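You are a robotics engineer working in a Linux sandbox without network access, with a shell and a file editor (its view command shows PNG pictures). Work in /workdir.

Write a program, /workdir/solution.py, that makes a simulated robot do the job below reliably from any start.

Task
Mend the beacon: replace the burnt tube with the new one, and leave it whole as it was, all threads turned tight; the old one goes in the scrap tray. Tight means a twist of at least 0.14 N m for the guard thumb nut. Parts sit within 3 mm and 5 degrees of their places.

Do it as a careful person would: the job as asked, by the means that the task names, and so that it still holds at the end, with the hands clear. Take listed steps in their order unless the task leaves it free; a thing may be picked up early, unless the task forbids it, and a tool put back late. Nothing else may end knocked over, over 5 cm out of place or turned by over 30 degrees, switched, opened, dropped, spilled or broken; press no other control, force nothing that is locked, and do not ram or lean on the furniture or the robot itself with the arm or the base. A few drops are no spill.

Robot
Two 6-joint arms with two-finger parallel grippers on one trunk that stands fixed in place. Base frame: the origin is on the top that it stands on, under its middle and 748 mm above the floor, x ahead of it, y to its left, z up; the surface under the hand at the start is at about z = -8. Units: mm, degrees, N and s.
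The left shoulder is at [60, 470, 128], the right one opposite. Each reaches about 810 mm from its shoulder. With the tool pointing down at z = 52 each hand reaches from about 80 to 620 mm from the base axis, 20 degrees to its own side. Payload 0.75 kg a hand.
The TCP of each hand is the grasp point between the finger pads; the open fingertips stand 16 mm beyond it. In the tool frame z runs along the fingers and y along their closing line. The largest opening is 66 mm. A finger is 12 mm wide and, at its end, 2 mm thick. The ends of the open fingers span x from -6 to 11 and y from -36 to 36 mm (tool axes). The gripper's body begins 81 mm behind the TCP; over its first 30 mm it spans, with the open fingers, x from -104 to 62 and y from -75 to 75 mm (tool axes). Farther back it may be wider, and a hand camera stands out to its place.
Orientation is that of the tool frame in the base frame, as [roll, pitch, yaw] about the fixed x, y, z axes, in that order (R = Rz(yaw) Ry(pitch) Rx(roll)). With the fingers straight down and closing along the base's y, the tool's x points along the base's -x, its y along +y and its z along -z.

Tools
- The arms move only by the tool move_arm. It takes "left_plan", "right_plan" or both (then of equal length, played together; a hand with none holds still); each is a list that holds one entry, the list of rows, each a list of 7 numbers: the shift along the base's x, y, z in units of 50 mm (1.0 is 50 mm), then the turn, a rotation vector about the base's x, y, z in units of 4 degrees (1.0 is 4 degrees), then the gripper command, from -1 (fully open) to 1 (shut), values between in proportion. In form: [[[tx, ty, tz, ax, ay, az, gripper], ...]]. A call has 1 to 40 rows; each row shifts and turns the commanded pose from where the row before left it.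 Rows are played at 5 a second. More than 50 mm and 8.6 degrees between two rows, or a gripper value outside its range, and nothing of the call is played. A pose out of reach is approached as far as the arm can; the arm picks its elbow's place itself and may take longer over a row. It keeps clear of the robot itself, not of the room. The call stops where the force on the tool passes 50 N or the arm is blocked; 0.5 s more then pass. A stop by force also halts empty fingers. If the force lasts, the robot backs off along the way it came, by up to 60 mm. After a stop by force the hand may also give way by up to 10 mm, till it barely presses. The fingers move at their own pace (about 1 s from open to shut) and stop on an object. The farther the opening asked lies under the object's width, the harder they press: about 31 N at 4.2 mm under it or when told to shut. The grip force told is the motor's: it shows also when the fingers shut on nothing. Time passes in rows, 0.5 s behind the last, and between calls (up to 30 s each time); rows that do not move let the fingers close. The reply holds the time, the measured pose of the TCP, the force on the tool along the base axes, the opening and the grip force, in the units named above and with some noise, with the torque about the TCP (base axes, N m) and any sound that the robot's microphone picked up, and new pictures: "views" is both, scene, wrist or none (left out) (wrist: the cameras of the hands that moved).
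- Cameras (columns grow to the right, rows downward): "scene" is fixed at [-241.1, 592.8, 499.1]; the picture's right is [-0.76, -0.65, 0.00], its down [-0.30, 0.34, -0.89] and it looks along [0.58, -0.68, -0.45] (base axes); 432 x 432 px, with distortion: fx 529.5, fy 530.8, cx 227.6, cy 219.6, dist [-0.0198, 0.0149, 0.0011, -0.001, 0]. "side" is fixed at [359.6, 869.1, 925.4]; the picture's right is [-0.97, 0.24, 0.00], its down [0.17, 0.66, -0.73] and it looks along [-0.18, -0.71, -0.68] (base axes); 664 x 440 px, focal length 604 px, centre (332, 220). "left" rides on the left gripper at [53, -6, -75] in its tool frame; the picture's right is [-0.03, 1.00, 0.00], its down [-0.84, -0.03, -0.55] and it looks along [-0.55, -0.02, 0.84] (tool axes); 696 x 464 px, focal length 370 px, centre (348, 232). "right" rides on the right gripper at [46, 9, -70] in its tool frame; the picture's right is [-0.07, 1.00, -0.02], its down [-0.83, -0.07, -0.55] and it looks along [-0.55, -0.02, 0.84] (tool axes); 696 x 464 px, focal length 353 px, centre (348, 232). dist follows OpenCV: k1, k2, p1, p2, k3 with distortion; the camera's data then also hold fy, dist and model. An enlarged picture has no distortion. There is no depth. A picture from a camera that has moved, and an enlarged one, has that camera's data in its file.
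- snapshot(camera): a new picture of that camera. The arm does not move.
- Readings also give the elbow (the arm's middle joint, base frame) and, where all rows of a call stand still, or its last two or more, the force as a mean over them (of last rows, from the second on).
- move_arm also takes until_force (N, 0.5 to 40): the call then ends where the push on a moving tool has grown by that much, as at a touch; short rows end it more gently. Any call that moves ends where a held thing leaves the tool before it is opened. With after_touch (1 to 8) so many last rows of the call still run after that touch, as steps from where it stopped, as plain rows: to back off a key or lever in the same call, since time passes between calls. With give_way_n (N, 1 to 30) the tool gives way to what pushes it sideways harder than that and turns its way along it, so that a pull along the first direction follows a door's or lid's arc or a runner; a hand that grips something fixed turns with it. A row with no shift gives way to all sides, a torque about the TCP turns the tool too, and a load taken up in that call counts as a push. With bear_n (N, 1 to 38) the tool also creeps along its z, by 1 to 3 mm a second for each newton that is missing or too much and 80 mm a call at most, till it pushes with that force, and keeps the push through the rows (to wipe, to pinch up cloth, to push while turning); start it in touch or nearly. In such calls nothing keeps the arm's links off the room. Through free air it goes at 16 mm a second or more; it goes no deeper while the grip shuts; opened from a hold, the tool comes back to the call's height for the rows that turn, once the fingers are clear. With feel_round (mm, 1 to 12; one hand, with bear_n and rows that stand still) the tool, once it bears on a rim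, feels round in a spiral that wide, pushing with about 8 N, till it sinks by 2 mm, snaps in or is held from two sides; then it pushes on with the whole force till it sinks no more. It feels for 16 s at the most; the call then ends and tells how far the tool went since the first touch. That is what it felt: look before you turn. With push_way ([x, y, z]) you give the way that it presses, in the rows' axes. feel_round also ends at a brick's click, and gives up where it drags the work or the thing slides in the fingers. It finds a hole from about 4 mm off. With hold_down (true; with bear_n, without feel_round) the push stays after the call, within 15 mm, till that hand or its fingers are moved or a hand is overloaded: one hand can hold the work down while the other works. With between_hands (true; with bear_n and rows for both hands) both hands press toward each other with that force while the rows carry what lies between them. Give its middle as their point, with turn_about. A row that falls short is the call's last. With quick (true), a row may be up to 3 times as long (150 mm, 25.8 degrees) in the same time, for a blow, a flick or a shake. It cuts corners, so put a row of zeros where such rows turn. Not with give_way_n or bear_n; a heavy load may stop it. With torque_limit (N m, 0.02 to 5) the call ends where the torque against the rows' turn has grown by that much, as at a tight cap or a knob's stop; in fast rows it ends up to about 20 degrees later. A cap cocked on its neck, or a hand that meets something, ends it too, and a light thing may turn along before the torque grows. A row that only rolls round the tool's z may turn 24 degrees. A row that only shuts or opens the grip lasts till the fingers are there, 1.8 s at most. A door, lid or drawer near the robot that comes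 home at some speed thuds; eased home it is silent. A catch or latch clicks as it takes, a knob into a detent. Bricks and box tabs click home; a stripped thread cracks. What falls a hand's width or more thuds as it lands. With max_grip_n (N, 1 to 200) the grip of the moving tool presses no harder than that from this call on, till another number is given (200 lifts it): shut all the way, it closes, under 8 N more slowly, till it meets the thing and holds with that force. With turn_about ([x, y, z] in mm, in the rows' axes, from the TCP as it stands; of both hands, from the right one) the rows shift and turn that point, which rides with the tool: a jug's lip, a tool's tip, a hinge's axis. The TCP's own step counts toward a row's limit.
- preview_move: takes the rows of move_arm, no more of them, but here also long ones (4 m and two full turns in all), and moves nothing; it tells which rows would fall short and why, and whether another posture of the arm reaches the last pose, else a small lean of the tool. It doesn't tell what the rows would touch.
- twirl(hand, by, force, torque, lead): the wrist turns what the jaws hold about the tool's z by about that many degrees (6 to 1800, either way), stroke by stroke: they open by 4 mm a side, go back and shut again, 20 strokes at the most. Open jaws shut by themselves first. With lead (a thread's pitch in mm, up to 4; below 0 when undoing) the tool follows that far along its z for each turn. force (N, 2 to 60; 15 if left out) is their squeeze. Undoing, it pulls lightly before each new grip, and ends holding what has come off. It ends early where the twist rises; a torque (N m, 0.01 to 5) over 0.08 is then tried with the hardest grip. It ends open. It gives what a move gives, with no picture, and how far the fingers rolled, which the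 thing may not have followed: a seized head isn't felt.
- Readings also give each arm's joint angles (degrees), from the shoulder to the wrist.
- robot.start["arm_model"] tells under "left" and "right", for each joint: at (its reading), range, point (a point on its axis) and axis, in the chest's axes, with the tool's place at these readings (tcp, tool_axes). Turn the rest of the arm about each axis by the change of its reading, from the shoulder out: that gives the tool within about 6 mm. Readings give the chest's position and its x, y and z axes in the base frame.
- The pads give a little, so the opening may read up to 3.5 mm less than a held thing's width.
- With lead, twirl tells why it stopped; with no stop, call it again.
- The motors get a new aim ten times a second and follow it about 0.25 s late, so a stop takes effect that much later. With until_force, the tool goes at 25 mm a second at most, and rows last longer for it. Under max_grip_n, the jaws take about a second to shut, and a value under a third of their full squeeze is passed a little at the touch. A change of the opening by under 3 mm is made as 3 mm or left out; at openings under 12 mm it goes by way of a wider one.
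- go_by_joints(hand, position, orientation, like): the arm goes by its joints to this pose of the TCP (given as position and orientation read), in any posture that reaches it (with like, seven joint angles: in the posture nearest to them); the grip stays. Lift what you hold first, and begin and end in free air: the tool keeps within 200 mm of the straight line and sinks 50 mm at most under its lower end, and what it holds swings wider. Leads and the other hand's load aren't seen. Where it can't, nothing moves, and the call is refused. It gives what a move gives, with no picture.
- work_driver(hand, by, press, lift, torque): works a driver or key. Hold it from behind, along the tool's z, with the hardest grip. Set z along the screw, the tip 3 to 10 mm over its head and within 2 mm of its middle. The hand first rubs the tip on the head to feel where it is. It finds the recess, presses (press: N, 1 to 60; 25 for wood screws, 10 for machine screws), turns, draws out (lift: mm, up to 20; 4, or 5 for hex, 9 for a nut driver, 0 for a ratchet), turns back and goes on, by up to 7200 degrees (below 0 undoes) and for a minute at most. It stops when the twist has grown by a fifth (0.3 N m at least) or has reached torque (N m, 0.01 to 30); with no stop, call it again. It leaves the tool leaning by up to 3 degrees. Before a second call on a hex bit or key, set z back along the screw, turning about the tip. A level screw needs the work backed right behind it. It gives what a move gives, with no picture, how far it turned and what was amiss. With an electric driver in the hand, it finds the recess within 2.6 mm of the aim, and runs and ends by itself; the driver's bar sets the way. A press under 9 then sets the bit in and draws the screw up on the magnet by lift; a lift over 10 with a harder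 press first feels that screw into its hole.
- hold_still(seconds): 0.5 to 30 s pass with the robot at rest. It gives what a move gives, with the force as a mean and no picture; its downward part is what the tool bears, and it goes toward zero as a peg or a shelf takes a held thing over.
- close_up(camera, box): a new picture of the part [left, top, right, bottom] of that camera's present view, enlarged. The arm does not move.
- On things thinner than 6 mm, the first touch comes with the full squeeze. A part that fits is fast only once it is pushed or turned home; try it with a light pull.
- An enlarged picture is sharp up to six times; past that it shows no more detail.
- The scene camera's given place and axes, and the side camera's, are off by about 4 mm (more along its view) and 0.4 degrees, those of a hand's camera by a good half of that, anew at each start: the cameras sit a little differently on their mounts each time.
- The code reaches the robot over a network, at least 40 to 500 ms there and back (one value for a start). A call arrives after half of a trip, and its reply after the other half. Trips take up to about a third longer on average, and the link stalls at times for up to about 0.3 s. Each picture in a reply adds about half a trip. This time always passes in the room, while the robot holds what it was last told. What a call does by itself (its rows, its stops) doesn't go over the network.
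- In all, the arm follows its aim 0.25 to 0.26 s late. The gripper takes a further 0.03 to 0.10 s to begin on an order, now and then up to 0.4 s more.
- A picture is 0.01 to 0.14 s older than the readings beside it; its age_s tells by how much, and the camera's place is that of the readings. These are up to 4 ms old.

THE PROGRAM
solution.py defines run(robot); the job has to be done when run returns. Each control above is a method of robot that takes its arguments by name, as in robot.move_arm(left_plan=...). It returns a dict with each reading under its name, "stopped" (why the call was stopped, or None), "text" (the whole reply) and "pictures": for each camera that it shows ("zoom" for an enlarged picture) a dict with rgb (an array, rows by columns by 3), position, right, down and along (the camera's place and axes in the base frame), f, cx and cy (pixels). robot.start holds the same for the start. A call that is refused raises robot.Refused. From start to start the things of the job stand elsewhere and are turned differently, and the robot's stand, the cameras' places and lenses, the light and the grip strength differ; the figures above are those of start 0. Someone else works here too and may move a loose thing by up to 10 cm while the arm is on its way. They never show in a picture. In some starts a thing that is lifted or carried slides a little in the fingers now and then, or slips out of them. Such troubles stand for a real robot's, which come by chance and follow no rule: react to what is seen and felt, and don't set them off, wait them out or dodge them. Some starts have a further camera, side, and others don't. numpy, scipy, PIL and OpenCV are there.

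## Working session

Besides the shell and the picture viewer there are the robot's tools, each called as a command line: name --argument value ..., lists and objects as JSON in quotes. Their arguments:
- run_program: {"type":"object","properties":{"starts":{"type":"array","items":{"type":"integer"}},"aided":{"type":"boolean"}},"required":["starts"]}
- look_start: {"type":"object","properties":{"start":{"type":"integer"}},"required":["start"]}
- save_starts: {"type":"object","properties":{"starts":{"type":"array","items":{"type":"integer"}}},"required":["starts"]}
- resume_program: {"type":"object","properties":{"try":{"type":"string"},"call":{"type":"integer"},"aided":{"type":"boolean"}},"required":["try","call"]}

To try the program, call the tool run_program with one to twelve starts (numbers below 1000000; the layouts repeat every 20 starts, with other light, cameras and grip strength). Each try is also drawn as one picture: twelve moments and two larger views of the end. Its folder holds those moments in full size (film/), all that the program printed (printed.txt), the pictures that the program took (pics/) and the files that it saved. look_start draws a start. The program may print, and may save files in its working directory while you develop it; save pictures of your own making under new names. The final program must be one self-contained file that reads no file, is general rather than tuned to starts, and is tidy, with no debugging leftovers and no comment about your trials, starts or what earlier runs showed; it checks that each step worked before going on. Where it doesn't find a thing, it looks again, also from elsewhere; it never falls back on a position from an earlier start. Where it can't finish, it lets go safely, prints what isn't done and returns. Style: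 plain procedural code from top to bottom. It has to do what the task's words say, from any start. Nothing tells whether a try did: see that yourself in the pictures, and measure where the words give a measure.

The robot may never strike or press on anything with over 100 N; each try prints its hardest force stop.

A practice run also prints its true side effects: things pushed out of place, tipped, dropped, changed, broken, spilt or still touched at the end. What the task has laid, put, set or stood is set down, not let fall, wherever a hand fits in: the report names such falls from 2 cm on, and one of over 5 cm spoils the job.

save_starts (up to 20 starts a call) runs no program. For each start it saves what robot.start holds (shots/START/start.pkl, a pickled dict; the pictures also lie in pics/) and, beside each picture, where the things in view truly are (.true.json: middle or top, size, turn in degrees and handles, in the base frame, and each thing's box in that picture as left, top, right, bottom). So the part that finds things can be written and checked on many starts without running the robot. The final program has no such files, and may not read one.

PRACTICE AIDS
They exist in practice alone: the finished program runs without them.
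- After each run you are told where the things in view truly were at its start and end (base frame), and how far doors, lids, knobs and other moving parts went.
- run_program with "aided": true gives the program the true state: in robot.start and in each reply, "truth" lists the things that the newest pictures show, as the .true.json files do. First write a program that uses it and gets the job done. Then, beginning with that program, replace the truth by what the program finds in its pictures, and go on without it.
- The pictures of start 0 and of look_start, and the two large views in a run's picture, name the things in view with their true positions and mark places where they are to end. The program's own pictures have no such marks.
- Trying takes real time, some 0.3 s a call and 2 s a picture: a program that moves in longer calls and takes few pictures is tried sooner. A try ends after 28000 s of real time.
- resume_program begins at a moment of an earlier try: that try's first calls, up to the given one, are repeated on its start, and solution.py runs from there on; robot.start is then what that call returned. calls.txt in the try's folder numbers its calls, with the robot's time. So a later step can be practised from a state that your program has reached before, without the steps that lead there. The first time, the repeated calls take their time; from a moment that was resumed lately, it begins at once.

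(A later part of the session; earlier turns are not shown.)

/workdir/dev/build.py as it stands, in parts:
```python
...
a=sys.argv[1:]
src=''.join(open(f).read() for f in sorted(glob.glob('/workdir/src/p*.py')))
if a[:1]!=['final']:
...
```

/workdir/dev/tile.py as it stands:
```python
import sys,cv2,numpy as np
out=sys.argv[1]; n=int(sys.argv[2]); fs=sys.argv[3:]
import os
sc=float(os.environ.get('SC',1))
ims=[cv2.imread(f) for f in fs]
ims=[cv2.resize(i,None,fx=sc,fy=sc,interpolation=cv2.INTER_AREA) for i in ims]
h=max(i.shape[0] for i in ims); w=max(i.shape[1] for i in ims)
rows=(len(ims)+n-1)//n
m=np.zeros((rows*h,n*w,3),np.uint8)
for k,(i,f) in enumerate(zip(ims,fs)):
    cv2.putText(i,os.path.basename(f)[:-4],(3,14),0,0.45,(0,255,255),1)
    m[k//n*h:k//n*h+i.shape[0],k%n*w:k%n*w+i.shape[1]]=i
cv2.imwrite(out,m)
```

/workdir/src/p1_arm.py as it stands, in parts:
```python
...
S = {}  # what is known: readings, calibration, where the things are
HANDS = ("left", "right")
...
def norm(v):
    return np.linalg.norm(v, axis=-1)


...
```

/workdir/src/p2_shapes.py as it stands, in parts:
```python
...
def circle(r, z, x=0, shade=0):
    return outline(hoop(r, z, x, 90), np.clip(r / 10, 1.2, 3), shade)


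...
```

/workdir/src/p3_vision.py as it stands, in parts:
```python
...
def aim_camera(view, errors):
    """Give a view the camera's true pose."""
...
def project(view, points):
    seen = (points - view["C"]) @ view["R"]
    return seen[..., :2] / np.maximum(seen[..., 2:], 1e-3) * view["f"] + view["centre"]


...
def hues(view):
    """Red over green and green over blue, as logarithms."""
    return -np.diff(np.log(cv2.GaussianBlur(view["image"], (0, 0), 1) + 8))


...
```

run_program --starts '[1,2,3,10,14,16]' --aided true

```text
start 1: the program ran to its end; ended at 23 s after 26 calls; force stops 0; side effects: none; picture: runs/016_start1/film.png
truly, at the start (base frame, mm): beacon base middle [228.0, -30.0, 27.0], turned -59.0 degrees; new tube middle [269.0, 99.0, 14.0], turned -37.0 degrees; amber dome middle [228.0, -30.0, 69.0], turned -59.0 degrees; wire guard middle [228.0, -30.0, 82.0], turned -59.0 degrees; guard thumb nut middle [199.0, 20.0, 46.0], turned -59.0 degrees; guard thumb nut middle [258.0, -80.0, 46.0], turned -59.0 degrees; scrap top [277.0, -273.0, 3.0], turned -95.0 degrees; leaflet middle [478.0, 108.0, 141.0], turned -92.0 degrees; alarm clock middle [495.0, -515.0, 72.0], turned -116.0 degrees; scrap tray middle [277.0, -273.0, 16.0], turned -95.0 degrees; spare tube holder middle [266.0, 338.0, 9.0], turned -55.0 degrees
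truly, at the end (base frame, mm): beacon base middle [228.0, -30.0, 27.0], turned -59.0 degrees; new tube middle [269.0, 99.0, 14.0], turned -37.0 degrees; amber dome middle [228.0, -30.0, 69.0], turned -59.0 degrees; wire guard middle [228.0, -30.0, 82.0], turned -59.0 degrees; guard thumb nut middle [199.0, 20.0, 46.0], turned -59.0 degrees; guard thumb nut middle [258.0, -80.0, 46.0], turned -59.0 degrees; scrap top [277.0, -273.0, 3.0], turned -95.0 degrees; spare tube holder middle [266.0, 338.0, 9.0], turned -55.0 degrees; fuse bin middle [444.0, 512.0, 64.0], turned -108.0 degrees; alarm clock middle [495.0, -515.0, 72.0], turned -116.0 degrees; scrap tray middle [277.0, -273.0, 16.0], turned -95.0 degrees; leaflet middle [478.0, 108.0, 141.0], turned -92.0 degrees
[3 5s] 0.0 [312.  204.8 323.8] F [4.1, -5.4, 4.5] [0.02, 0.05, 0.04] w 66.0 0.1 
[5 6s] 0.0 [205.8 136.5 329.3] F [-1.7, 5.9, -5.1] [-0.11, 0.0, -0.11] w 66.0 0.0 
[7 8s] 0.0 [ 78.5 101.5 329.9] F [-0.4, 7.1, -5.3] [-0.08, 0.04, -0.1] w 66.0 0.1 
[9 9s] 0.0 [ 54.8 283.6 349.9] F [0.7, -1.7, 3.4] [-0.09, -0.02, -0.09] w 66.0 0.1 
[11 11s] 0.0 [200.8 302.5 334.4] F [-3.0, 2.0, -3.5] [-0.03, 0.01, 0.07] w 66.0 0.1 
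[13 13s] 0.0 [301.2 421.7 332.8] F [-3.4, 0.6, -4.6] [-0.02, 0.15, 0.09] w 66.0 0.2 
[15 14s] 0.0 [ 317.  -199.   333.3] F [-4.1, -4.9, -4.9] [0.09, -0.02, 0.09] w 66.0 0.0 
[17 16s] 0.0 [ 210.7 -130.7  330.4] F [-2.3, -5.0, -5.1] [0.05, -0.07, 0.05] w 66.0 0.1 
[19 17s] 0.0 [ 80.4 -95.  325.1] F [-0.3, -6.7, -5.4] [0.1, -0.05, 0.07] w 66.0 0.1 
[21 19s] 0.0 [  49.5 -269.1  330.7] F [0.1, 2.1, 2.5] [0.06, -0.05, 0.05] w 66.0 0.0 
[23 21s] 0.0 [ 201.8 -304.1  328. ] F [-1.8, -2.1, -3.3] [-0.08, 0.09, -0.09] w 66.0 0.0 
[25 22s] 0.0 [ 302.2 -427.6  333.2] F [-3.7, -0.5, -3.5] [-0.01, 0.1, -0.06] w 66.0 0.0 
[26 22s] MARK end
real 19.07180643081665 cpu 0.563511351

start 2: the program ran to its end; ended at 22 s after 26 calls; force stops 0; side effects: none; picture: runs/016_start2/film.png
truly, at the start (base frame, mm): beacon base middle [157.0, 206.0, 25.0], turned -96.0 degrees; new tube middle [436.0, 444.0, 13.0], turned -146.0 degrees; amber dome middle [157.0, 206.0, 67.0], turned -96.0 degrees; wire guard middle [157.0, 206.0, 80.0], turned -96.0 degrees; guard thumb nut middle [163.0, 263.0, 46.0], turned 36.0 degrees; guard thumb nut middle [152.0, 148.0, 46.0], turned 144.0 degrees; scrap top [406.0, -192.0, 2.0], turned -71.0 degrees; spare tube holder middle [334.0, 418.0, 7.0], turned -121.0 degrees; alarm clock middle [652.0, -440.0, 75.0], turned -127.0 degrees; scrap tray middle [406.0, -192.0, 17.0], turned -71.0 degrees; fuse bin middle [490.0, 631.0, 65.0], turned -90.0 degrees; leaflet middle [521.0, 130.0, 134.0], turned -86.0 degrees
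truly, at the end (base frame, mm): beacon base middle [157.0, 206.0, 25.0], turned -96.0 degrees; new tube middle [436.0, 444.0, 13.0], turned -146.0 degrees; amber dome middle [157.0, 206.0, 67.0], turned -96.0 degrees; wire guard middle [157.0, 206.0, 80.0], turned -96.0 degrees; guard thumb nut middle [163.0, 263.0, 46.0], turned 36.0 degrees; guard thumb nut middle [152.0, 148.0, 46.0], turned 144.0 degrees; scrap top [406.0, -192.0, 2.0], turned -71.0 degrees; spare tube holder middle [334.0, 418.0, 7.0], turned -121.0 degrees; fuse bin middle [490.0, 631.0, 65.0], turned -90.0 degrees; leaflet middle [521.0, 130.0, 134.0], turned -86.0 degrees
[3 4s] 0.0 [317.5 198.9 326. ] F [-4.4, 4.3, -5.9] [-0.08, 0.0, -0.12] w 66.0 0.0 
[5 6s] 0.0 [207.8 128.4 332.8] F [-0.8, 2.2, -4.6] [-0.03, -0.07, -0.01] w 66.0 0.1 
[7 7s] 0.0 [ 75.4 100.2 328.1] F [-0.4, 5.1, -5.2] [-0.09, 0.01, -0.07] w 66.0 0.0 
[9 9s] 0.0 [ 45.2 264.5 333. ] F [-0.4, -2.6, 3.5] [-0.1, -0.05, -0.06] w 66.0 0.1 
[11 10s] 0.0 [204.3 304.9 335.1] F [-1.6, 2.3, -3.8] [0.07, 0.04, 0.07] w 66.0 0.0 
[13 12s] 0.0 [304.1 429.1 333.2] F [-3.5, 0.2, -4.4] [-0.02, 0.08, 0.04] w 66.0 0.1 
[15 14s] 0.0 [ 317.9 -199.1  327.3] F [-3.4, -5.0, -4.5] [0.08, 0.0, 0.08] w 66.0 0.1 
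[17 16s] 0.0 [ 214.6 -131.7  336.7] F [-2.3, -5.8, -6.2] [-0.02, -0.07, 0.02] w 66.0 0.1 
[19 17s] 0.0 [  76.5 -100.   327.8] F [0.2, 1.5, 1.8] [-0.05, -0.04, 0.08] w 66.0 0.1 
[21 19s] 0.0 [  49.3 -263.3  334.3] F [0.4, 6.7, 4.5] [0.05, -0.04, 0.08] w 66.0 0.0 
[23 20s] 0.0 [  53.9 -263.   329.5] F [0.8, -2.1, -2.7] [0.08, 0.07, 0.07] w 66.0 0.0 stopped in row 3 (right hand): the arm was blocked (upper arm on something outside); the commanded pose is now the measured one
[25 21s] 0.0 [  60.4 -266.1  325.3] F [1.5, -2.8, -4.2] [0.09, 0.02, 0.08] w 66.0 0.1 stopped in row 3 (right hand): the arm was blocked (upper arm on something outside); the commanded pose is now the measured one
[26 21s] MARK end
real 16.024507999420166 cpu 0.557679305

start 3: the program ran to its end; ended at 24 s after 26 calls; force stops 0; side effects: none; picture: runs/016_start3/film.png
truly, at the start (base frame, mm): beacon base middle [241.0, 7.0, 22.0], turned -76.0 degrees; new tube middle [166.0, 282.0, 9.0], turned -135.0 degrees; amber dome middle [241.0, 7.0, 66.0], turned -76.0 degrees; wire guard middle [241.0, 7.0, 79.0], turned -76.0 degrees; guard thumb nut middle [226.0, 65.0, 44.0], turned 96.0 degrees; guard thumb nut middle [255.0, -51.0, 44.0], turned -10.0 degrees; scrap top [284.0, -259.0, -2.0], turned -95.0 degrees; leaflet middle [469.0, 81.0, 121.0], turned -99.0 degrees; scrap tray middle [284.0, -259.0, 13.0], turned -95.0 degrees; spare tube holder middle [304.0, 351.0, 33.0], turned -93.0 degrees
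truly, at the end (base frame, mm): beacon base middle [241.0, 7.0, 22.0], turned -76.0 degrees; new tube middle [166.0, 282.0, 9.0], turned -135.0 degrees; amber dome middle [241.0, 7.0, 66.0], turned -76.0 degrees; wire guard middle [241.0, 7.0, 79.0], turned -76.0 degrees; guard thumb nut middle [226.0, 65.0, 44.0], turned 96.0 degrees; guard thumb nut middle [255.0, -51.0, 44.0], turned -10.0 degrees; scrap top [284.0, -259.0, -2.0], turned -95.0 degrees; spare tube holder middle [304.0, 351.0, 33.0], turned -93.0 degrees; alarm clock middle [431.0, -556.0, 73.0], turned -159.0 degrees; scrap tray middle [284.0, -259.0, 13.0], turned -95.0 degrees; fuse bin middle [537.0, 514.0, 54.0], turned -95.0 degrees
[3 4s] 0.0 [315.8 202.3 319.5] F [4.4, -5.0, 4.1] [0.0, 0.04, 0.02] w 66.0 0.0 
[5 6s] 0.0 [205.6 133.  332.6] F [-2.2, 6.1, -5.8] [-0.05, 0.0, -0.07] w 66.0 0.1 
[7 7s] 0.0 [ 80.6 101.9 329.5] F [0.0, 6.8, -4.2] [-0.06, -0.03, -0.09] w 66.0 0.1 
[9 9s] 0.0 [ 50.7 279.4 338.3] F [0.7, -3.0, 3.2] [-0.09, 0.04, -0.03] w 66.0 0.0 
[11 11s] 0.0 [199.7 301.7 331.1] F [-2.1, 1.8, -4.0] [0.04, 0.05, 0.04] w 66.0 0.1 
[13 13s] 0.0 [301. 421. 329.] F [-3.8, 0.0, -3.6] [-0.04, 0.11, 0.04] w 66.0 0.0 
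[15 14s] 0.0 [ 320.8 -201.2  329.2] F [0.5, 1.2, -0.1] [0.0, 0.02, -0.08] w 66.0 0.1 
[17 16s] 0.0 [ 204.6 -129.9  331.5] F [-0.1, -0.7, -1.2] [-0.04, 0.07, 0.08] w 66.0 0.1 
[19 18s] 0.0 [ 74.3 -98.5 328.1] F [0.5, -6.0, -4.6] [0.09, -0.03, 0.08] w 66.0 0.0 
[21 20s] 0.0 [  46.9 -270.3  335.2] F [0.1, 2.4, 3.9] [0.03, -0.03, 0.1] w 66.0 0.0 
[23 21s] 0.0 [ 202.6 -301.4  333.6] F [-2.7, -1.7, -3.9] [-0.03, 0.08, -0.04] w 66.0 0.1 
[25 23s] 0.0 [ 302.1 -420.8  330.7] F [-2.3, -0.4, -3.8] [-0.03, 0.04, -0.09] w 66.0 0.1 
[26 23s] MARK end
real 18.063451051712036 cpu 0.582071786

start 10: the program ran to its end; ended at 24 s after 26 calls; force stops 0; side effects: none; picture: runs/016_start10/film.png
truly, at the start (base frame, mm): beacon base middle [287.0, 93.0, 27.0], turned -120.0 degrees; new tube middle [275.0, 222.0, 14.0], turned -46.0 degrees; amber dome middle [288.0, 93.0, 73.0], turned -123.0 degrees; wire guard middle [287.0, 93.0, 87.0], turned -120.0 degrees; guard thumb nut middle [318.0, 147.0, 49.0], turned -120.0 degrees; guard thumb nut middle [255.0, 40.0, 50.0], turned -166.0 degrees; scrap top [229.0, -145.0, 2.0], turned -171.0 degrees; leaflet middle [512.0, -22.0, 139.0], turned -107.0 degrees; scrap tray middle [229.0, -145.0, 14.0], turned -171.0 degrees; spare tube holder middle [380.0, 284.0, 8.0], turned -45.0 degrees
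truly, at the end (base frame, mm): beacon base middle [287.0, 93.0, 27.0], turned -120.0 degrees; new tube middle [275.0, 222.0, 14.0], turned -46.0 degrees; amber dome middle [288.0, 93.0, 73.0], turned -123.0 degrees; wire guard middle [287.0, 93.0, 87.0], turned -120.0 degrees; guard thumb nut middle [318.0, 147.0, 49.0], turned -120.0 degrees; guard thumb nut middle [255.0, 40.0, 50.0], turned -166.0 degrees; scrap top [229.0, -145.0, 2.0], turned -171.0 degrees; alarm clock middle [426.0, -568.0, 76.0], turned -172.0 degrees; spare tube holder middle [380.0, 284.0, 8.0], turned -45.0 degrees; scrap tray middle [229.0, -145.0, 14.0], turned -171.0 degrees; fuse bin middle [634.0, 415.0, 61.0], turned -82.0 degrees
[3 4s] 0.0 [321.6 200.5 324.4] F [-4.4, 3.4, -4.7] [-0.03, -0.06, 0.09] w 66.0 0.0 
[5 5s] 0.0 [208.5 129.4 333.6] F [-0.3, 3.2, -4.7] [-0.01, 0.03, -0.08] w 66.0 0.1 
[7 7s] 0.0 [ 73.8 104.2 324.5] F [0.8, 1.1, -0.9] [-0.01, -0.03, -0.06] w 66.0 0.0 
[9 9s] 0.0 [ 48.4 268.4 330.1] F [1.0, -2.1, 2.8] [-0.08, -0.06, -0.03] w 66.0 0.0 
[11 10s] 0.0 [202.9 297.1 323.9] F [-2.2, 3.0, -3.5] [0.08, 0.04, 0.05] w 66.0 0.0 
[13 12s] 0.0 [300.9 420.7 333.1] F [-3.8, 0.0, -4.5] [-0.04, -0.04, 0.09] w 66.0 0.0 
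[15 14s] 0.0 [ 321.  -211.5  315.3] F [5.3, 4.6, 3.9] [-0.02, 0.05, -0.06] w 66.0 0.0 
[17 16s] 0.0 [ 205.5 -132.3  326.9] F [-2.3, -5.9, -5.3] [0.05, -0.09, 0.07] w 66.0 0.1 
[19 18s] 0.0 [ 84.2 -99.5 332.5] F [0.5, -7.5, -6.0] [0.05, -0.05, 0.08] w 66.0 0.0 
[21 20s] 0.0 [  47.3 -282.2  300.8] F [0.6, 2.9, 2.8] [0.11, -0.01, 0.06] w 66.0 0.1 
[23 22s] 0.0 [ 204.1 -307.6  322.1] F [-2.5, -2.1, -4.0] [-0.09, 0.03, -0.07] w 66.0 0.1 
[25 23s] 0.0 [ 298.2 -418.4  329. ] F [-3.9, 0.1, -4.4] [-0.02, 0.06, -0.08] w 66.0 0.0 
[26 23s] MARK end
real 17.97992181777954 cpu 0.561051673

start 14: the program ran to its end; ended at 21 s after 26 calls; force stops 0; side effects: none; picture: runs/016_start14/film.png
truly, at the start (base frame, mm): beacon base middle [298.0, 183.0, 24.0], turned -96.0 degrees; new tube middle [369.0, -46.0, 11.0], turned -76.0 degrees; amber dome middle [299.0, 184.0, 69.0], turned -96.0 degrees; wire guard middle [298.0, 183.0, 83.0], turned -96.0 degrees; guard thumb nut middle [305.0, 244.0, 47.0], turned 127.0 degrees; guard thumb nut middle [291.0, 121.0, 45.0], turned -96.0 degrees; scrap top [305.0, -173.0, -2.0], turned -64.0 degrees; spare tube holder middle [478.0, 242.0, 5.0], turned -123.0 degrees; alarm clock middle [546.0, -604.0, 67.0], turned -112.0 degrees; scrap tray middle [305.0, -173.0, 11.0], turned -64.0 degrees
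truly, at the end (base frame, mm): beacon base middle [298.0, 183.0, 24.0], turned -96.0 degrees; new tube middle [369.0, -46.0, 11.0], turned -76.0 degrees; amber dome middle [299.0, 184.0, 69.0], turned -96.0 degrees; wire guard middle [298.0, 183.0, 83.0], turned -96.0 degrees; guard thumb nut middle [305.0, 244.0, 47.0], turned 127.0 degrees; guard thumb nut middle [291.0, 121.0, 45.0], turned -96.0 degrees; scrap top [305.0, -173.0, -2.0], turned -64.0 degrees; alarm clock middle [546.0, -604.0, 67.0], turned -112.0 degrees; spare tube holder middle [478.0, 242.0, 5.0], turned -123.0 degrees; scrap tray middle [305.0, -173.0, 11.0], turned -64.0 degrees; fuse bin middle [613.0, 464.0, 56.0], turned -91.0 degrees
[3 3s] 0.0 [320.9 198.9 325.6] F [-4.4, 5.3, -5.6] [-0.02, -0.1, -0.04] w 66.0 0.1 
[5 5s] 0.0 [208.1 131.2 327.7] F [0.3, -0.3, -3.0] [0.0, 0.06, -0.11] w 66.0 0.0 
[7 6s] 0.0 [ 80.2 101.4 333.2] F [0.8, 5.3, -4.6] [-0.07, -0.01, -0.1] w 66.0 0.0 
[9 8s] 0.0 [ 50.2 269.9 335.1] F [0.4, -2.9, 3.1] [-0.05, -0.01, -0.04] w 66.0 0.0 
[11 10s] 0.0 [201.3 301.9 326.8] F [-2.1, 1.4, -3.3] [0.07, 0.02, 0.1] w 66.0 0.0 
[13 11s] 0.0 [301.4 422.6 330.2] F [-3.8, 0.0, -3.7] [-0.05, 0.07, 0.07] w 66.0 0.1 
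[15 13s] 0.0 [ 321.2 -198.5  322.9] F [-4.6, -5.8, -6.3] [0.07, 0.01, 0.06] w 66.0 0.0 
[17 15s] 0.0 [ 209.4 -130.2  329.2] F [-1.8, -3.0, -4.8] [0.03, -0.09, 0.06] w 66.0 0.1 
[19 16s] 0.0 [  79.9 -100.7  331.7] F [0.7, -3.7, -5.6] [0.05, -0.05, 0.04] w 66.0 0.0 
[21 18s] 0.0 [  50.1 -266.6  337. ] F [1.1, 2.0, 3.4] [0.06, -0.02, 0.08] w 66.0 0.0 
[23 19s] 0.0 [ 201.7 -299.2  337.1] F [-2.6, -2.4, -3.9] [-0.07, -0.01, -0.09] w 66.0 0.0 
[25 21s] 0.0 [ 305.7 -424.8  339.2] F [-3.7, 0.2, -4.3] [-0.01, 0.11, -0.11] w 66.0 0.1 
[26 21s] MARK end
real 17.45986557006836 cpu 0.569436336

start 16: the program ran to its end; ended at 22 s after 26 calls; force stops 0; side effects: none; picture: runs/016_start16/film.png
truly, at the start (base frame, mm): beacon base middle [218.0, 113.0, 24.0], turned -48.0 degrees; new tube middle [128.0, 241.0, 12.0], turned -72.0 degrees; amber dome middle [218.0, 113.0, 67.0], turned -48.0 degrees; wire guard middle [218.0, 113.0, 80.0], turned -48.0 degrees; guard thumb nut middle [179.0, 156.0, 45.0], turned -37.0 degrees; guard thumb nut middle [258.0, 70.0, 46.0], turned 98.0 degrees; scrap top [345.0, -169.0, 1.0], turned -81.0 degrees; leaflet middle [470.0, 123.0, 132.0], turned -76.0 degrees; scrap tray middle [345.0, -169.0, 14.0], turned -81.0 degrees; spare tube holder middle [234.0, 424.0, 6.0], turned -100.0 degrees; fuse bin middle [336.0, 659.0, 63.0], turned -128.0 degrees
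truly, at the end (base frame, mm): beacon base middle [218.0, 113.0, 24.0], turned -48.0 degrees; new tube middle [128.0, 241.0, 12.0], turned -72.0 degrees; amber dome middle [218.0, 113.0, 67.0], turned -48.0 degrees; wire guard middle [218.0, 113.0, 80.0], turned -48.0 degrees; guard thumb nut middle [179.0, 156.0, 45.0], turned -37.0 degrees; guard thumb nut middle [258.0, 70.0, 46.0], turned 98.0 degrees; scrap top [345.0, -169.0, 1.0], turned -81.0 degrees; spare tube holder middle [234.0, 424.0, 6.0], turned -100.0 degrees; fuse bin middle [336.0, 659.0, 63.0], turned -128.0 degrees; scrap tray middle [345.0, -169.0, 14.0], turned -81.0 degrees; leaflet middle [470.0, 123.0, 132.0], turned -76.0 degrees
[3 4s] 0.0 [321.  199.5 324.4] F [-4.2, 4.3, -5.7] [-0.05, 0.02, -0.09] w 65.9 0.1 
[5 5s] 0.0 [210.4 128.7 331.7] F [-0.6, 2.8, -3.4] [-0.05, -0.04, -0.04] w 65.9 0.1 
[7 7s] 0.0 [ 79.1  99.6 327.6] F [0.4, 1.2, -0.6] [-0.05, -0.04, -0.05] w 65.9 0.0 
[9 9s] 0.0 [ 50.6 269.4 333.3] F [1.2, -2.6, 3.6] [-0.09, -0.03, -0.07] w 65.9 0.0 
[11 10s] 0.0 [199.6 300.1 325.1] F [-2.6, 2.0, -4.2] [0.0, 0.05, 0.11] w 65.9 0.1 
[13 12s] 0.0 [303.  424.7 330.1] F [-4.3, -0.3, -4.8] [-0.05, 0.06, 0.08] w 65.9 0.0 
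[15 14s] 0.0 [ 314.5 -208.2  314.1] F [4.6, 5.5, 4.3] [-0.1, 0.05, -0.08] w 65.9 0.1 
[17 16s] 0.0 [ 205.4 -131.9  331.4] F [-2.6, -5.4, -6.1] [0.06, -0.01, 0.08] w 65.9 0.1 
[19 17s] 0.0 [  79.7 -100.1  330.6] F [-0.2, -7.2, -6.2] [0.06, -0.02, 0.1] w 65.9 0.0 
[21 19s] 0.0 [  52.6 -259.3  330.7] F [0.3, -2.1, -3.2] [-0.09, 0.04, 0.0] w 65.9 0.0 stopped in row 4 (right hand): the arm was blocked (upper arm on something outside); the commanded pose is now the measured one
[23 21s] 0.0 [  82.9 -260.9  330.8] F [3.1, 1.7, 1.9] [0.01, -0.02, 0.05] w 65.9 0.1 stopped in row 3 (right hand): the arm was blocked; the commanded pose is now the measured one
[25 22s] 0.0 [  95.7 -268.4  326. ] F [0.9, -1.3, -1.4] [-0.07, 0.05, 0.07] w 65.9 0.0 stopped in row 3 (right hand): the arm was blocked; the commanded pose is now the measured one
[26 22s] MARK end
real 19.045148134231567 cpu 0.542220872
```

```bash
cd /workdir; ls runs/016_start16/film; SC=0.8 python dev/tile.py dev/t.png 3 $(ls runs/016_start16/film/* | tail -2) shots/16/pics/*side.png $(ls runs/016_start2/film/* | tail -2) shots/2/pics/*side.png; python - <<'E'
import pickle
for s in (2,16):
    L=pickle.load(open(f'runs/016_start{s}/log.pkl','rb'))['log']
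    for l in L[18:]:
        if l[1]=='move_arm': print(s,l[0],l[3]['right_elbow'],l[3]['right_joint angles'],l[3]['stopped'])
E
```

```text
00_0s.png
01_0s.png
02_5s.png
03_5s.png
04_10s.png
05_10s.png
06_16s.png
07_16s.png
08_21s.png
09_21s.png
10_22s.png
11_22s.png
2 19 [64.0, -379.8, 420.0] [87.7, 5.9, 0.0, 63.2, -0.4, 110.9, 87.7] None
2 21 [64.0, -542.2, 425.1] [93.2, -24.9, 0.0, 93.7, -0.3, 111.3, 93.4] None
2 23 [62.1, -541.1, 425.9] [91.7, -24.6, 0.0, 94.3, -0.1, 111.4, 88.1] stopped in row 3 (right hand): the arm was blocked (upper arm on something outside); the commanded pose is now the measured one
2 25 [59.9, -540.1, 425.9] [90.0, -24.5, 0.0, 95.2, 0.0, 111.9, 83.3] stopped in row 3 (right hand): the arm was blocked (upper arm on something outside); the commanded pose is now the measured one
16 19 [64.9, -378.0, 420.1] [87.1, 6.3, 0.0, 62.1, -0.2, 111.8, 86.9] None
16 21 [62.0, -539.1, 425.9] [92.0, -24.4, 0.0, 94.0, -0.1, 110.6, 92.5] stopped in row 4 (right hand): the arm was blocked (upper arm on something outside); the commanded pose is now the measured one
16 23 [51.8, -539.9, 425.9] [83.7, -24.5, 0.0, 94.1, 0.1, 110.6, 83.4] stopped in row 3 (right hand): the arm was blocked; the commanded pose is now the measured one
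16 25 [47.1, -541.0, 425.1] [79.9, -24.8, 0.0, 95.3, 0.1, 111.4, 77.3] stopped in row 3 (right hand): the arm was blocked; the commanded pose is now the measured one
```

View /workdir/dev/t.png

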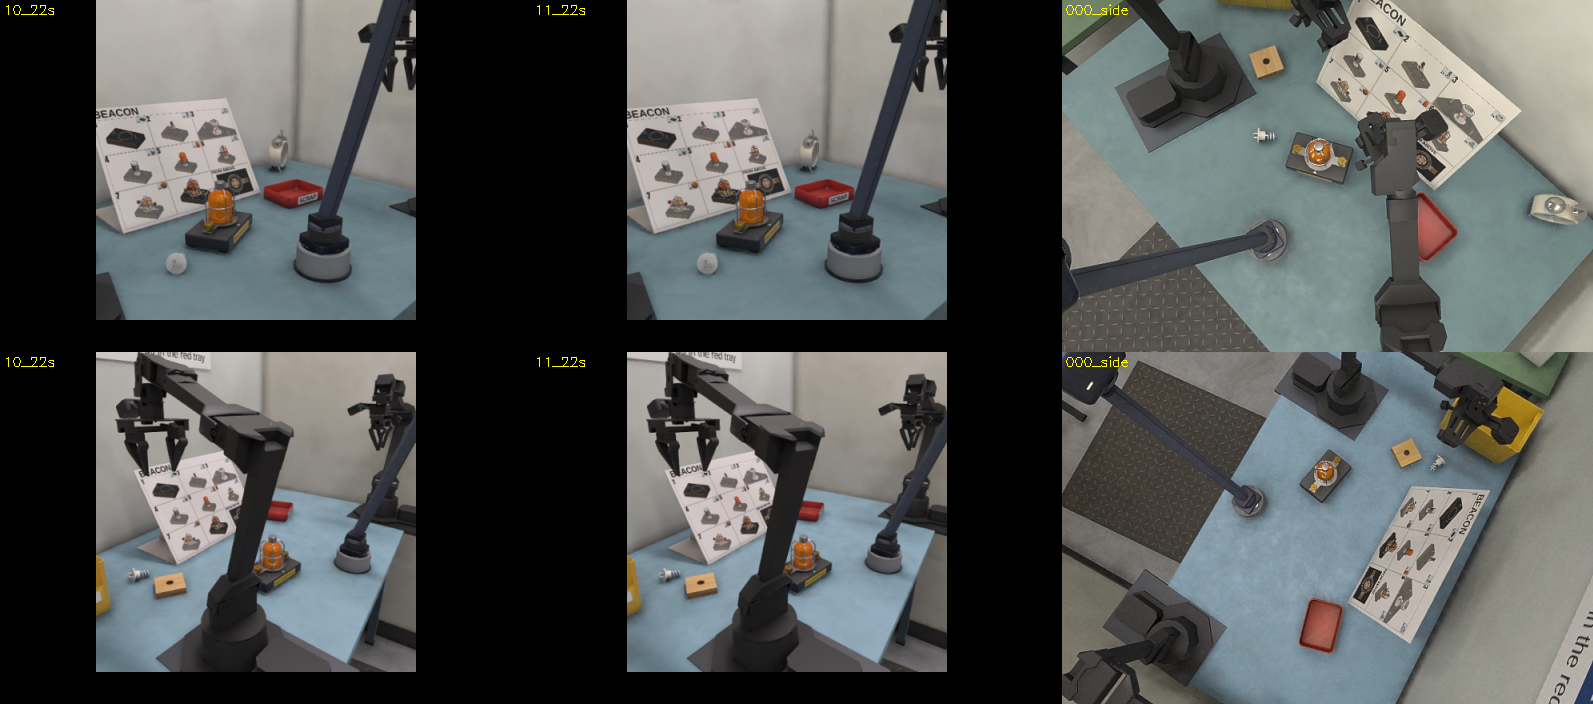

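```bash
cd /workdir; SC=0.42 python dev/tile.py dev/t.png 5 $(for i in $(seq 1 20); do ls shots/$i/pics/*side.png 2>/dev/null; done); SC=0.4 python dev/tile.py dev/t2.png 6 $(ls runs/016_start1/pics/*t.png | tail -12) $(ls runs/016_start14/pics/*t.png | tail -12)
```

```text
(no output)
```

View /workdir/dev/t.png

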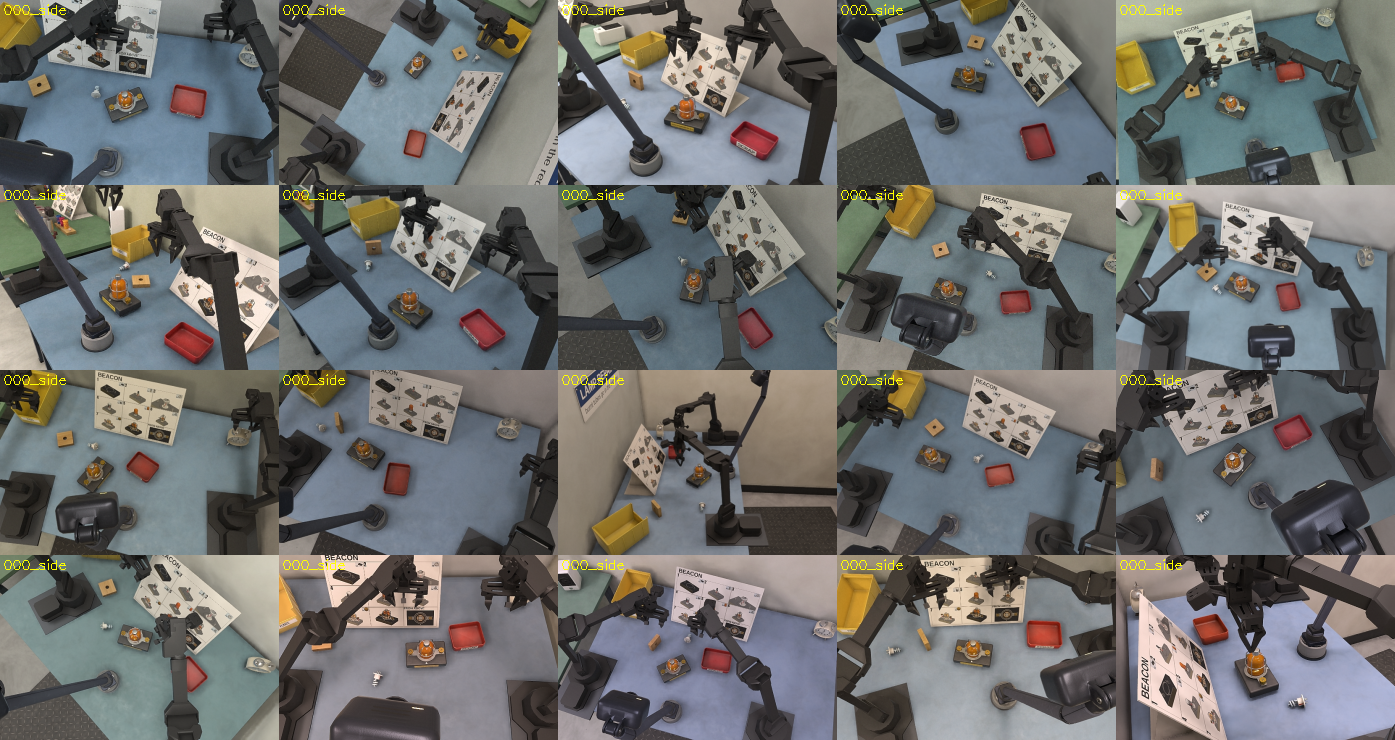

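View /workdir/dev/t2.png

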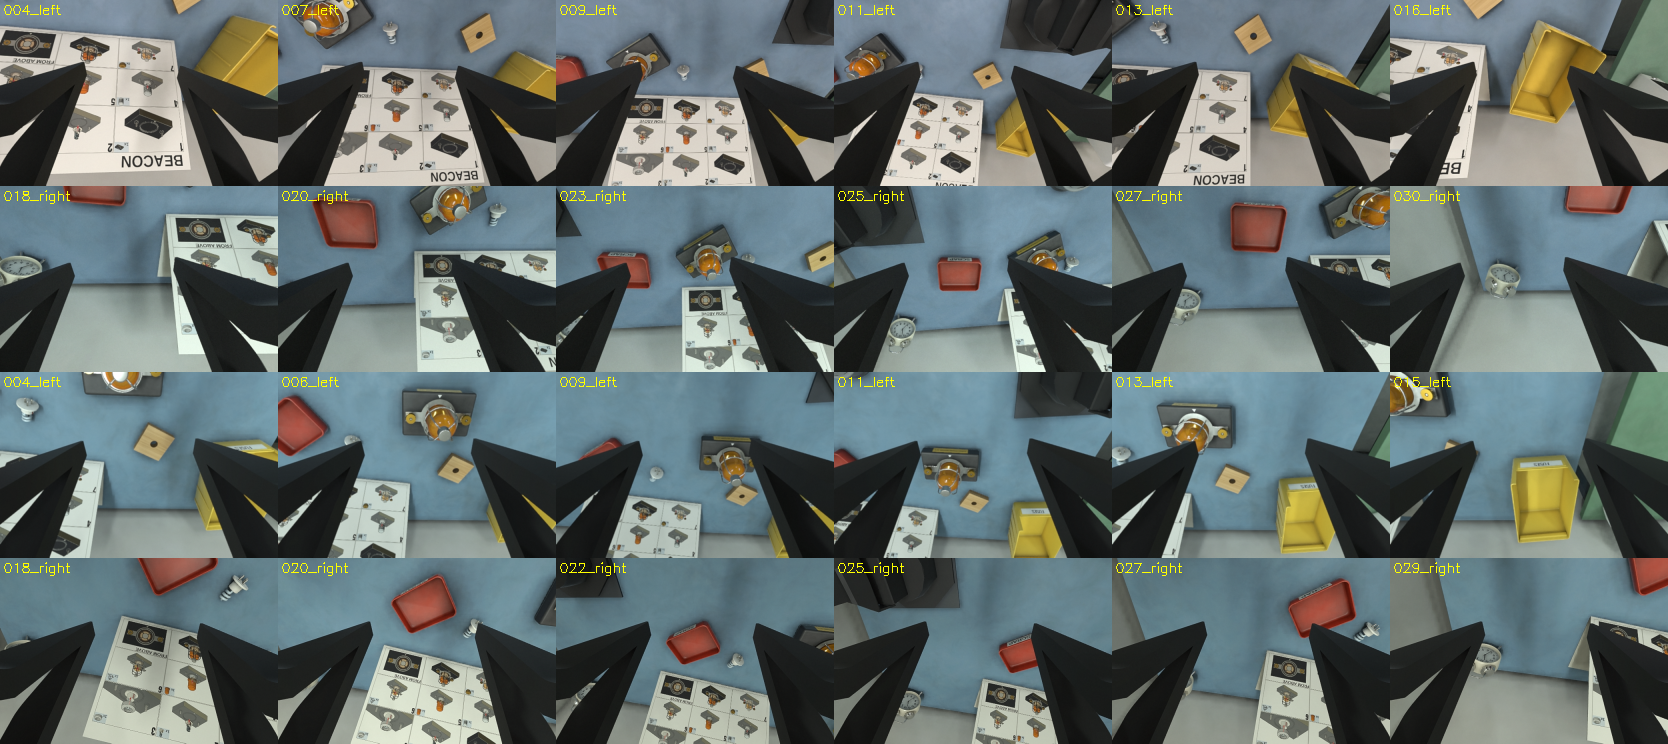

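```bash
cd /workdir; cat > dev/lib.py <<'E'
import glob,pickle,sys,time,json
exec(''.join(open(f).read() for f in sorted(glob.glob('/workdir/src/p*.py'))))
np.set_printoptions(precision=2,suppress=True,linewidth=200)
def load(run,at=None):
    D=pickle.load(open(glob.glob(f'/workdir/runs/{run}/log.pkl')[0],'rb'))
    S.clear(); S.update(pickle.loads(D['states'][max(k for k in D['states'] if at is None or k<=at)]))
    for v in D['views']:
        v['image']=cv2.GaussianBlur(v['rgb'].astype(np.float32),(0,0),.8); aim_camera(v,S['errors'][v['hand']])
    S['now']=[l for l in D['log'] if at is None or l[0]<=max(at,D['log'][0][0])][-1][3]
    return D
def draw(v,Es,k=2,cols=((0,255,0),(255,0,255),(0,255,255))*9):
    im=cv2.resize(v['rgb'],None,fx=k,fy=k,interpolation=cv2.INTER_CUBIC if k>1 else cv2.INTER_AREA)
    for E,col in zip(Es,cols):
        for u in (E if E.shape[1]==2 else project(v,E[:,:3])):
            if abs(u).max()<5000: cv2.circle(im,tuple(np.round(((u+.5)*k-.5)*16).astype(int)),12 if k>1 else 6,col,-1,cv2.LINE_AA,4)
    return im[:,:,::-1].copy()
def label(im,s): cv2.putText(im,s,(3,14),0,.45,(0,0,0),3); cv2.putText(im,s,(3,14),0,.45,(0,255,255),1); return im
def tile(ims,n,f='/workdir/dev/t.png'):
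    ims=list(ims)+[0*ims[0]]*(-len(ims)%n); cv2.imwrite(f,np.vstack([np.hstack(ims[i:i+n]) for i in range(0,len(ims),n)]))
E
cat > dev/t2.py <<'E'
exec(open('dev/lib.py').read())
for s in range(21):
    d=pickle.load(open(f'shots/{s}/start.pkl','rb')); o=[]
    for h in HANDS:
        v=dict(image=cv2.GaussianBlur(d['pictures'][h]['rgb'].astype(np.float32),(0,0),.8)); H=hues(v); L=v['image'].mean(-1)
        k=L>60; hist,ex,ey=np.histogram2d(H[k][:,0],H[k][:,1],100,[[-1,1],[-1,1]]); hist=ndimage.gaussian_filter(hist,1)
        pk=np.argwhere((hist==ndimage.maximum_filter(hist,5))&(hist>200)); pk=sorted(pk,key=lambda p:p.sum())[:3]
        o.append(' '.join('(%.2f %.2f L%.0f)'%(ex[i]+.01,ey[j]+.01,np.median(L[k&(norm(H-[ex[i]+.01,ey[j]+.01])<.04)])) for i,j in pk))
    print(s,' | '.join(o))
E
python dev/t2.py
```

```text
0 (-0.15 -0.13 L140) (-0.01 0.03 L188) | (-0.13 -0.07 L154) (0.01 0.09 L165) (0.67 0.11 L111)
1 (-0.13 -0.11 L122) (0.03 0.05 L164) (0.07 0.17 L102) | (-0.23 -0.11 L119) (-0.07 0.05 L151)
2 (-0.05 -0.03 L110) (0.11 0.09 L114) (0.31 0.43 L131) | (-0.15 0.03 L153) (0.03 0.17 L127) (0.85 0.23 L97)
3 (-0.11 -0.07 L135) (0.01 0.07 L168) | (-0.13 -0.13 L144) (-0.01 0.03 L140) (0.69 -0.07 L103)
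4 (-0.13 -0.13 L109) (0.01 0.05 L128) (0.23 0.99 L91) | (-0.13 -0.05 L120) (0.01 0.15 L101)
5 (-0.17 -0.05 L108) (0.03 0.07 L194) (0.19 0.39 L137) | (-0.29 -0.11 L89) (-0.05 0.03 L147) (0.67 0.15 L76)
6 (-0.09 -0.01 L120) (-0.13 0.35 L107) (0.09 0.21 L165) | (-0.15 -0.05 L103) (0.07 0.07 L187) (0.25 0.43 L137)
7 (-0.13 -0.17 L97) (0.03 0.01 L158) (0.05 0.15 L83) | (-0.13 -0.05 L106) (0.01 0.09 L110)
8 (-0.09 -0.11 L104) (0.07 0.09 L176) (0.23 0.57 L125) | (-0.09 -0.15 L102) (0.07 0.01 L141) (0.73 -0.07 L86)
9 (-0.11 -0.13 L113) (-0.15 0.13 L105) (0.03 0.01 L121) | (-0.13 -0.15 L121) (0.05 0.01 L170) (0.25 0.31 L151)
10 (-0.15 -0.05 L138) (-0.15 0.19 L135) (0.03 0.05 L166) | (-0.13 -0.03 L114) (0.01 0.07 L151) (0.05 0.19 L84)
11 (-0.19 -0.01 L139) (-0.23 0.37 L132) (-0.01 0.15 L109) | (-0.23 -0.01 L136) (-0.05 0.17 L106)
12 (-0.17 -0.01 L127) (-0.23 0.29 L91) (0.01 0.13 L134) | (-0.19 -0.07 L162) (-0.03 0.07 L153)
13 (-0.17 -0.05 L141) (0.01 0.11 L173) | (-0.11 -0.09 L139) (0.07 0.09 L164) (0.11 0.23 L93)
14 (-0.25 -0.09 L131) (-0.29 0.21 L120) (-0.07 0.03 L143) | (-0.25 -0.07 L114) (-0.05 0.07 L120) (0.73 0.23 L86)
15 (-0.13 -0.05 L120) (0.03 0.07 L187) (0.21 0.37 L99) | (-0.09 0.01 L93) (0.07 0.11 L135)
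16 (-0.19 0.03 L105) (-0.01 0.09 L165) (0.07 0.87 L81) | (-0.11 -0.07 L133) (0.03 0.01 L188) (0.61 0.15 L100)
17 (-0.09 -0.05 L124) (0.01 0.11 L173) (0.05 0.23 L101) | (-0.11 -0.05 L140) (-0.01 0.13 L176) (0.63 0.33 L123)
18 (-0.13 -0.03 L106) (-0.01 0.11 L162) (0.21 0.39 L112) | (-0.09 -0.09 L117) (0.03 0.09 L158) (0.73 0.01 L88)
19 (-0.13 -0.03 L141) (0.01 0.11 L183) (0.19 0.55 L140) | (-0.03 -0.07 L139) (0.13 0.09 L154) (0.17 0.23 L88)
20 (-0.11 -0.19 L141) (0.03 -0.01 L195) (0.19 0.35 L143) | (-0.15 -0.15 L162) (0.01 0.01 L171) (0.57 0.15 L108)
```

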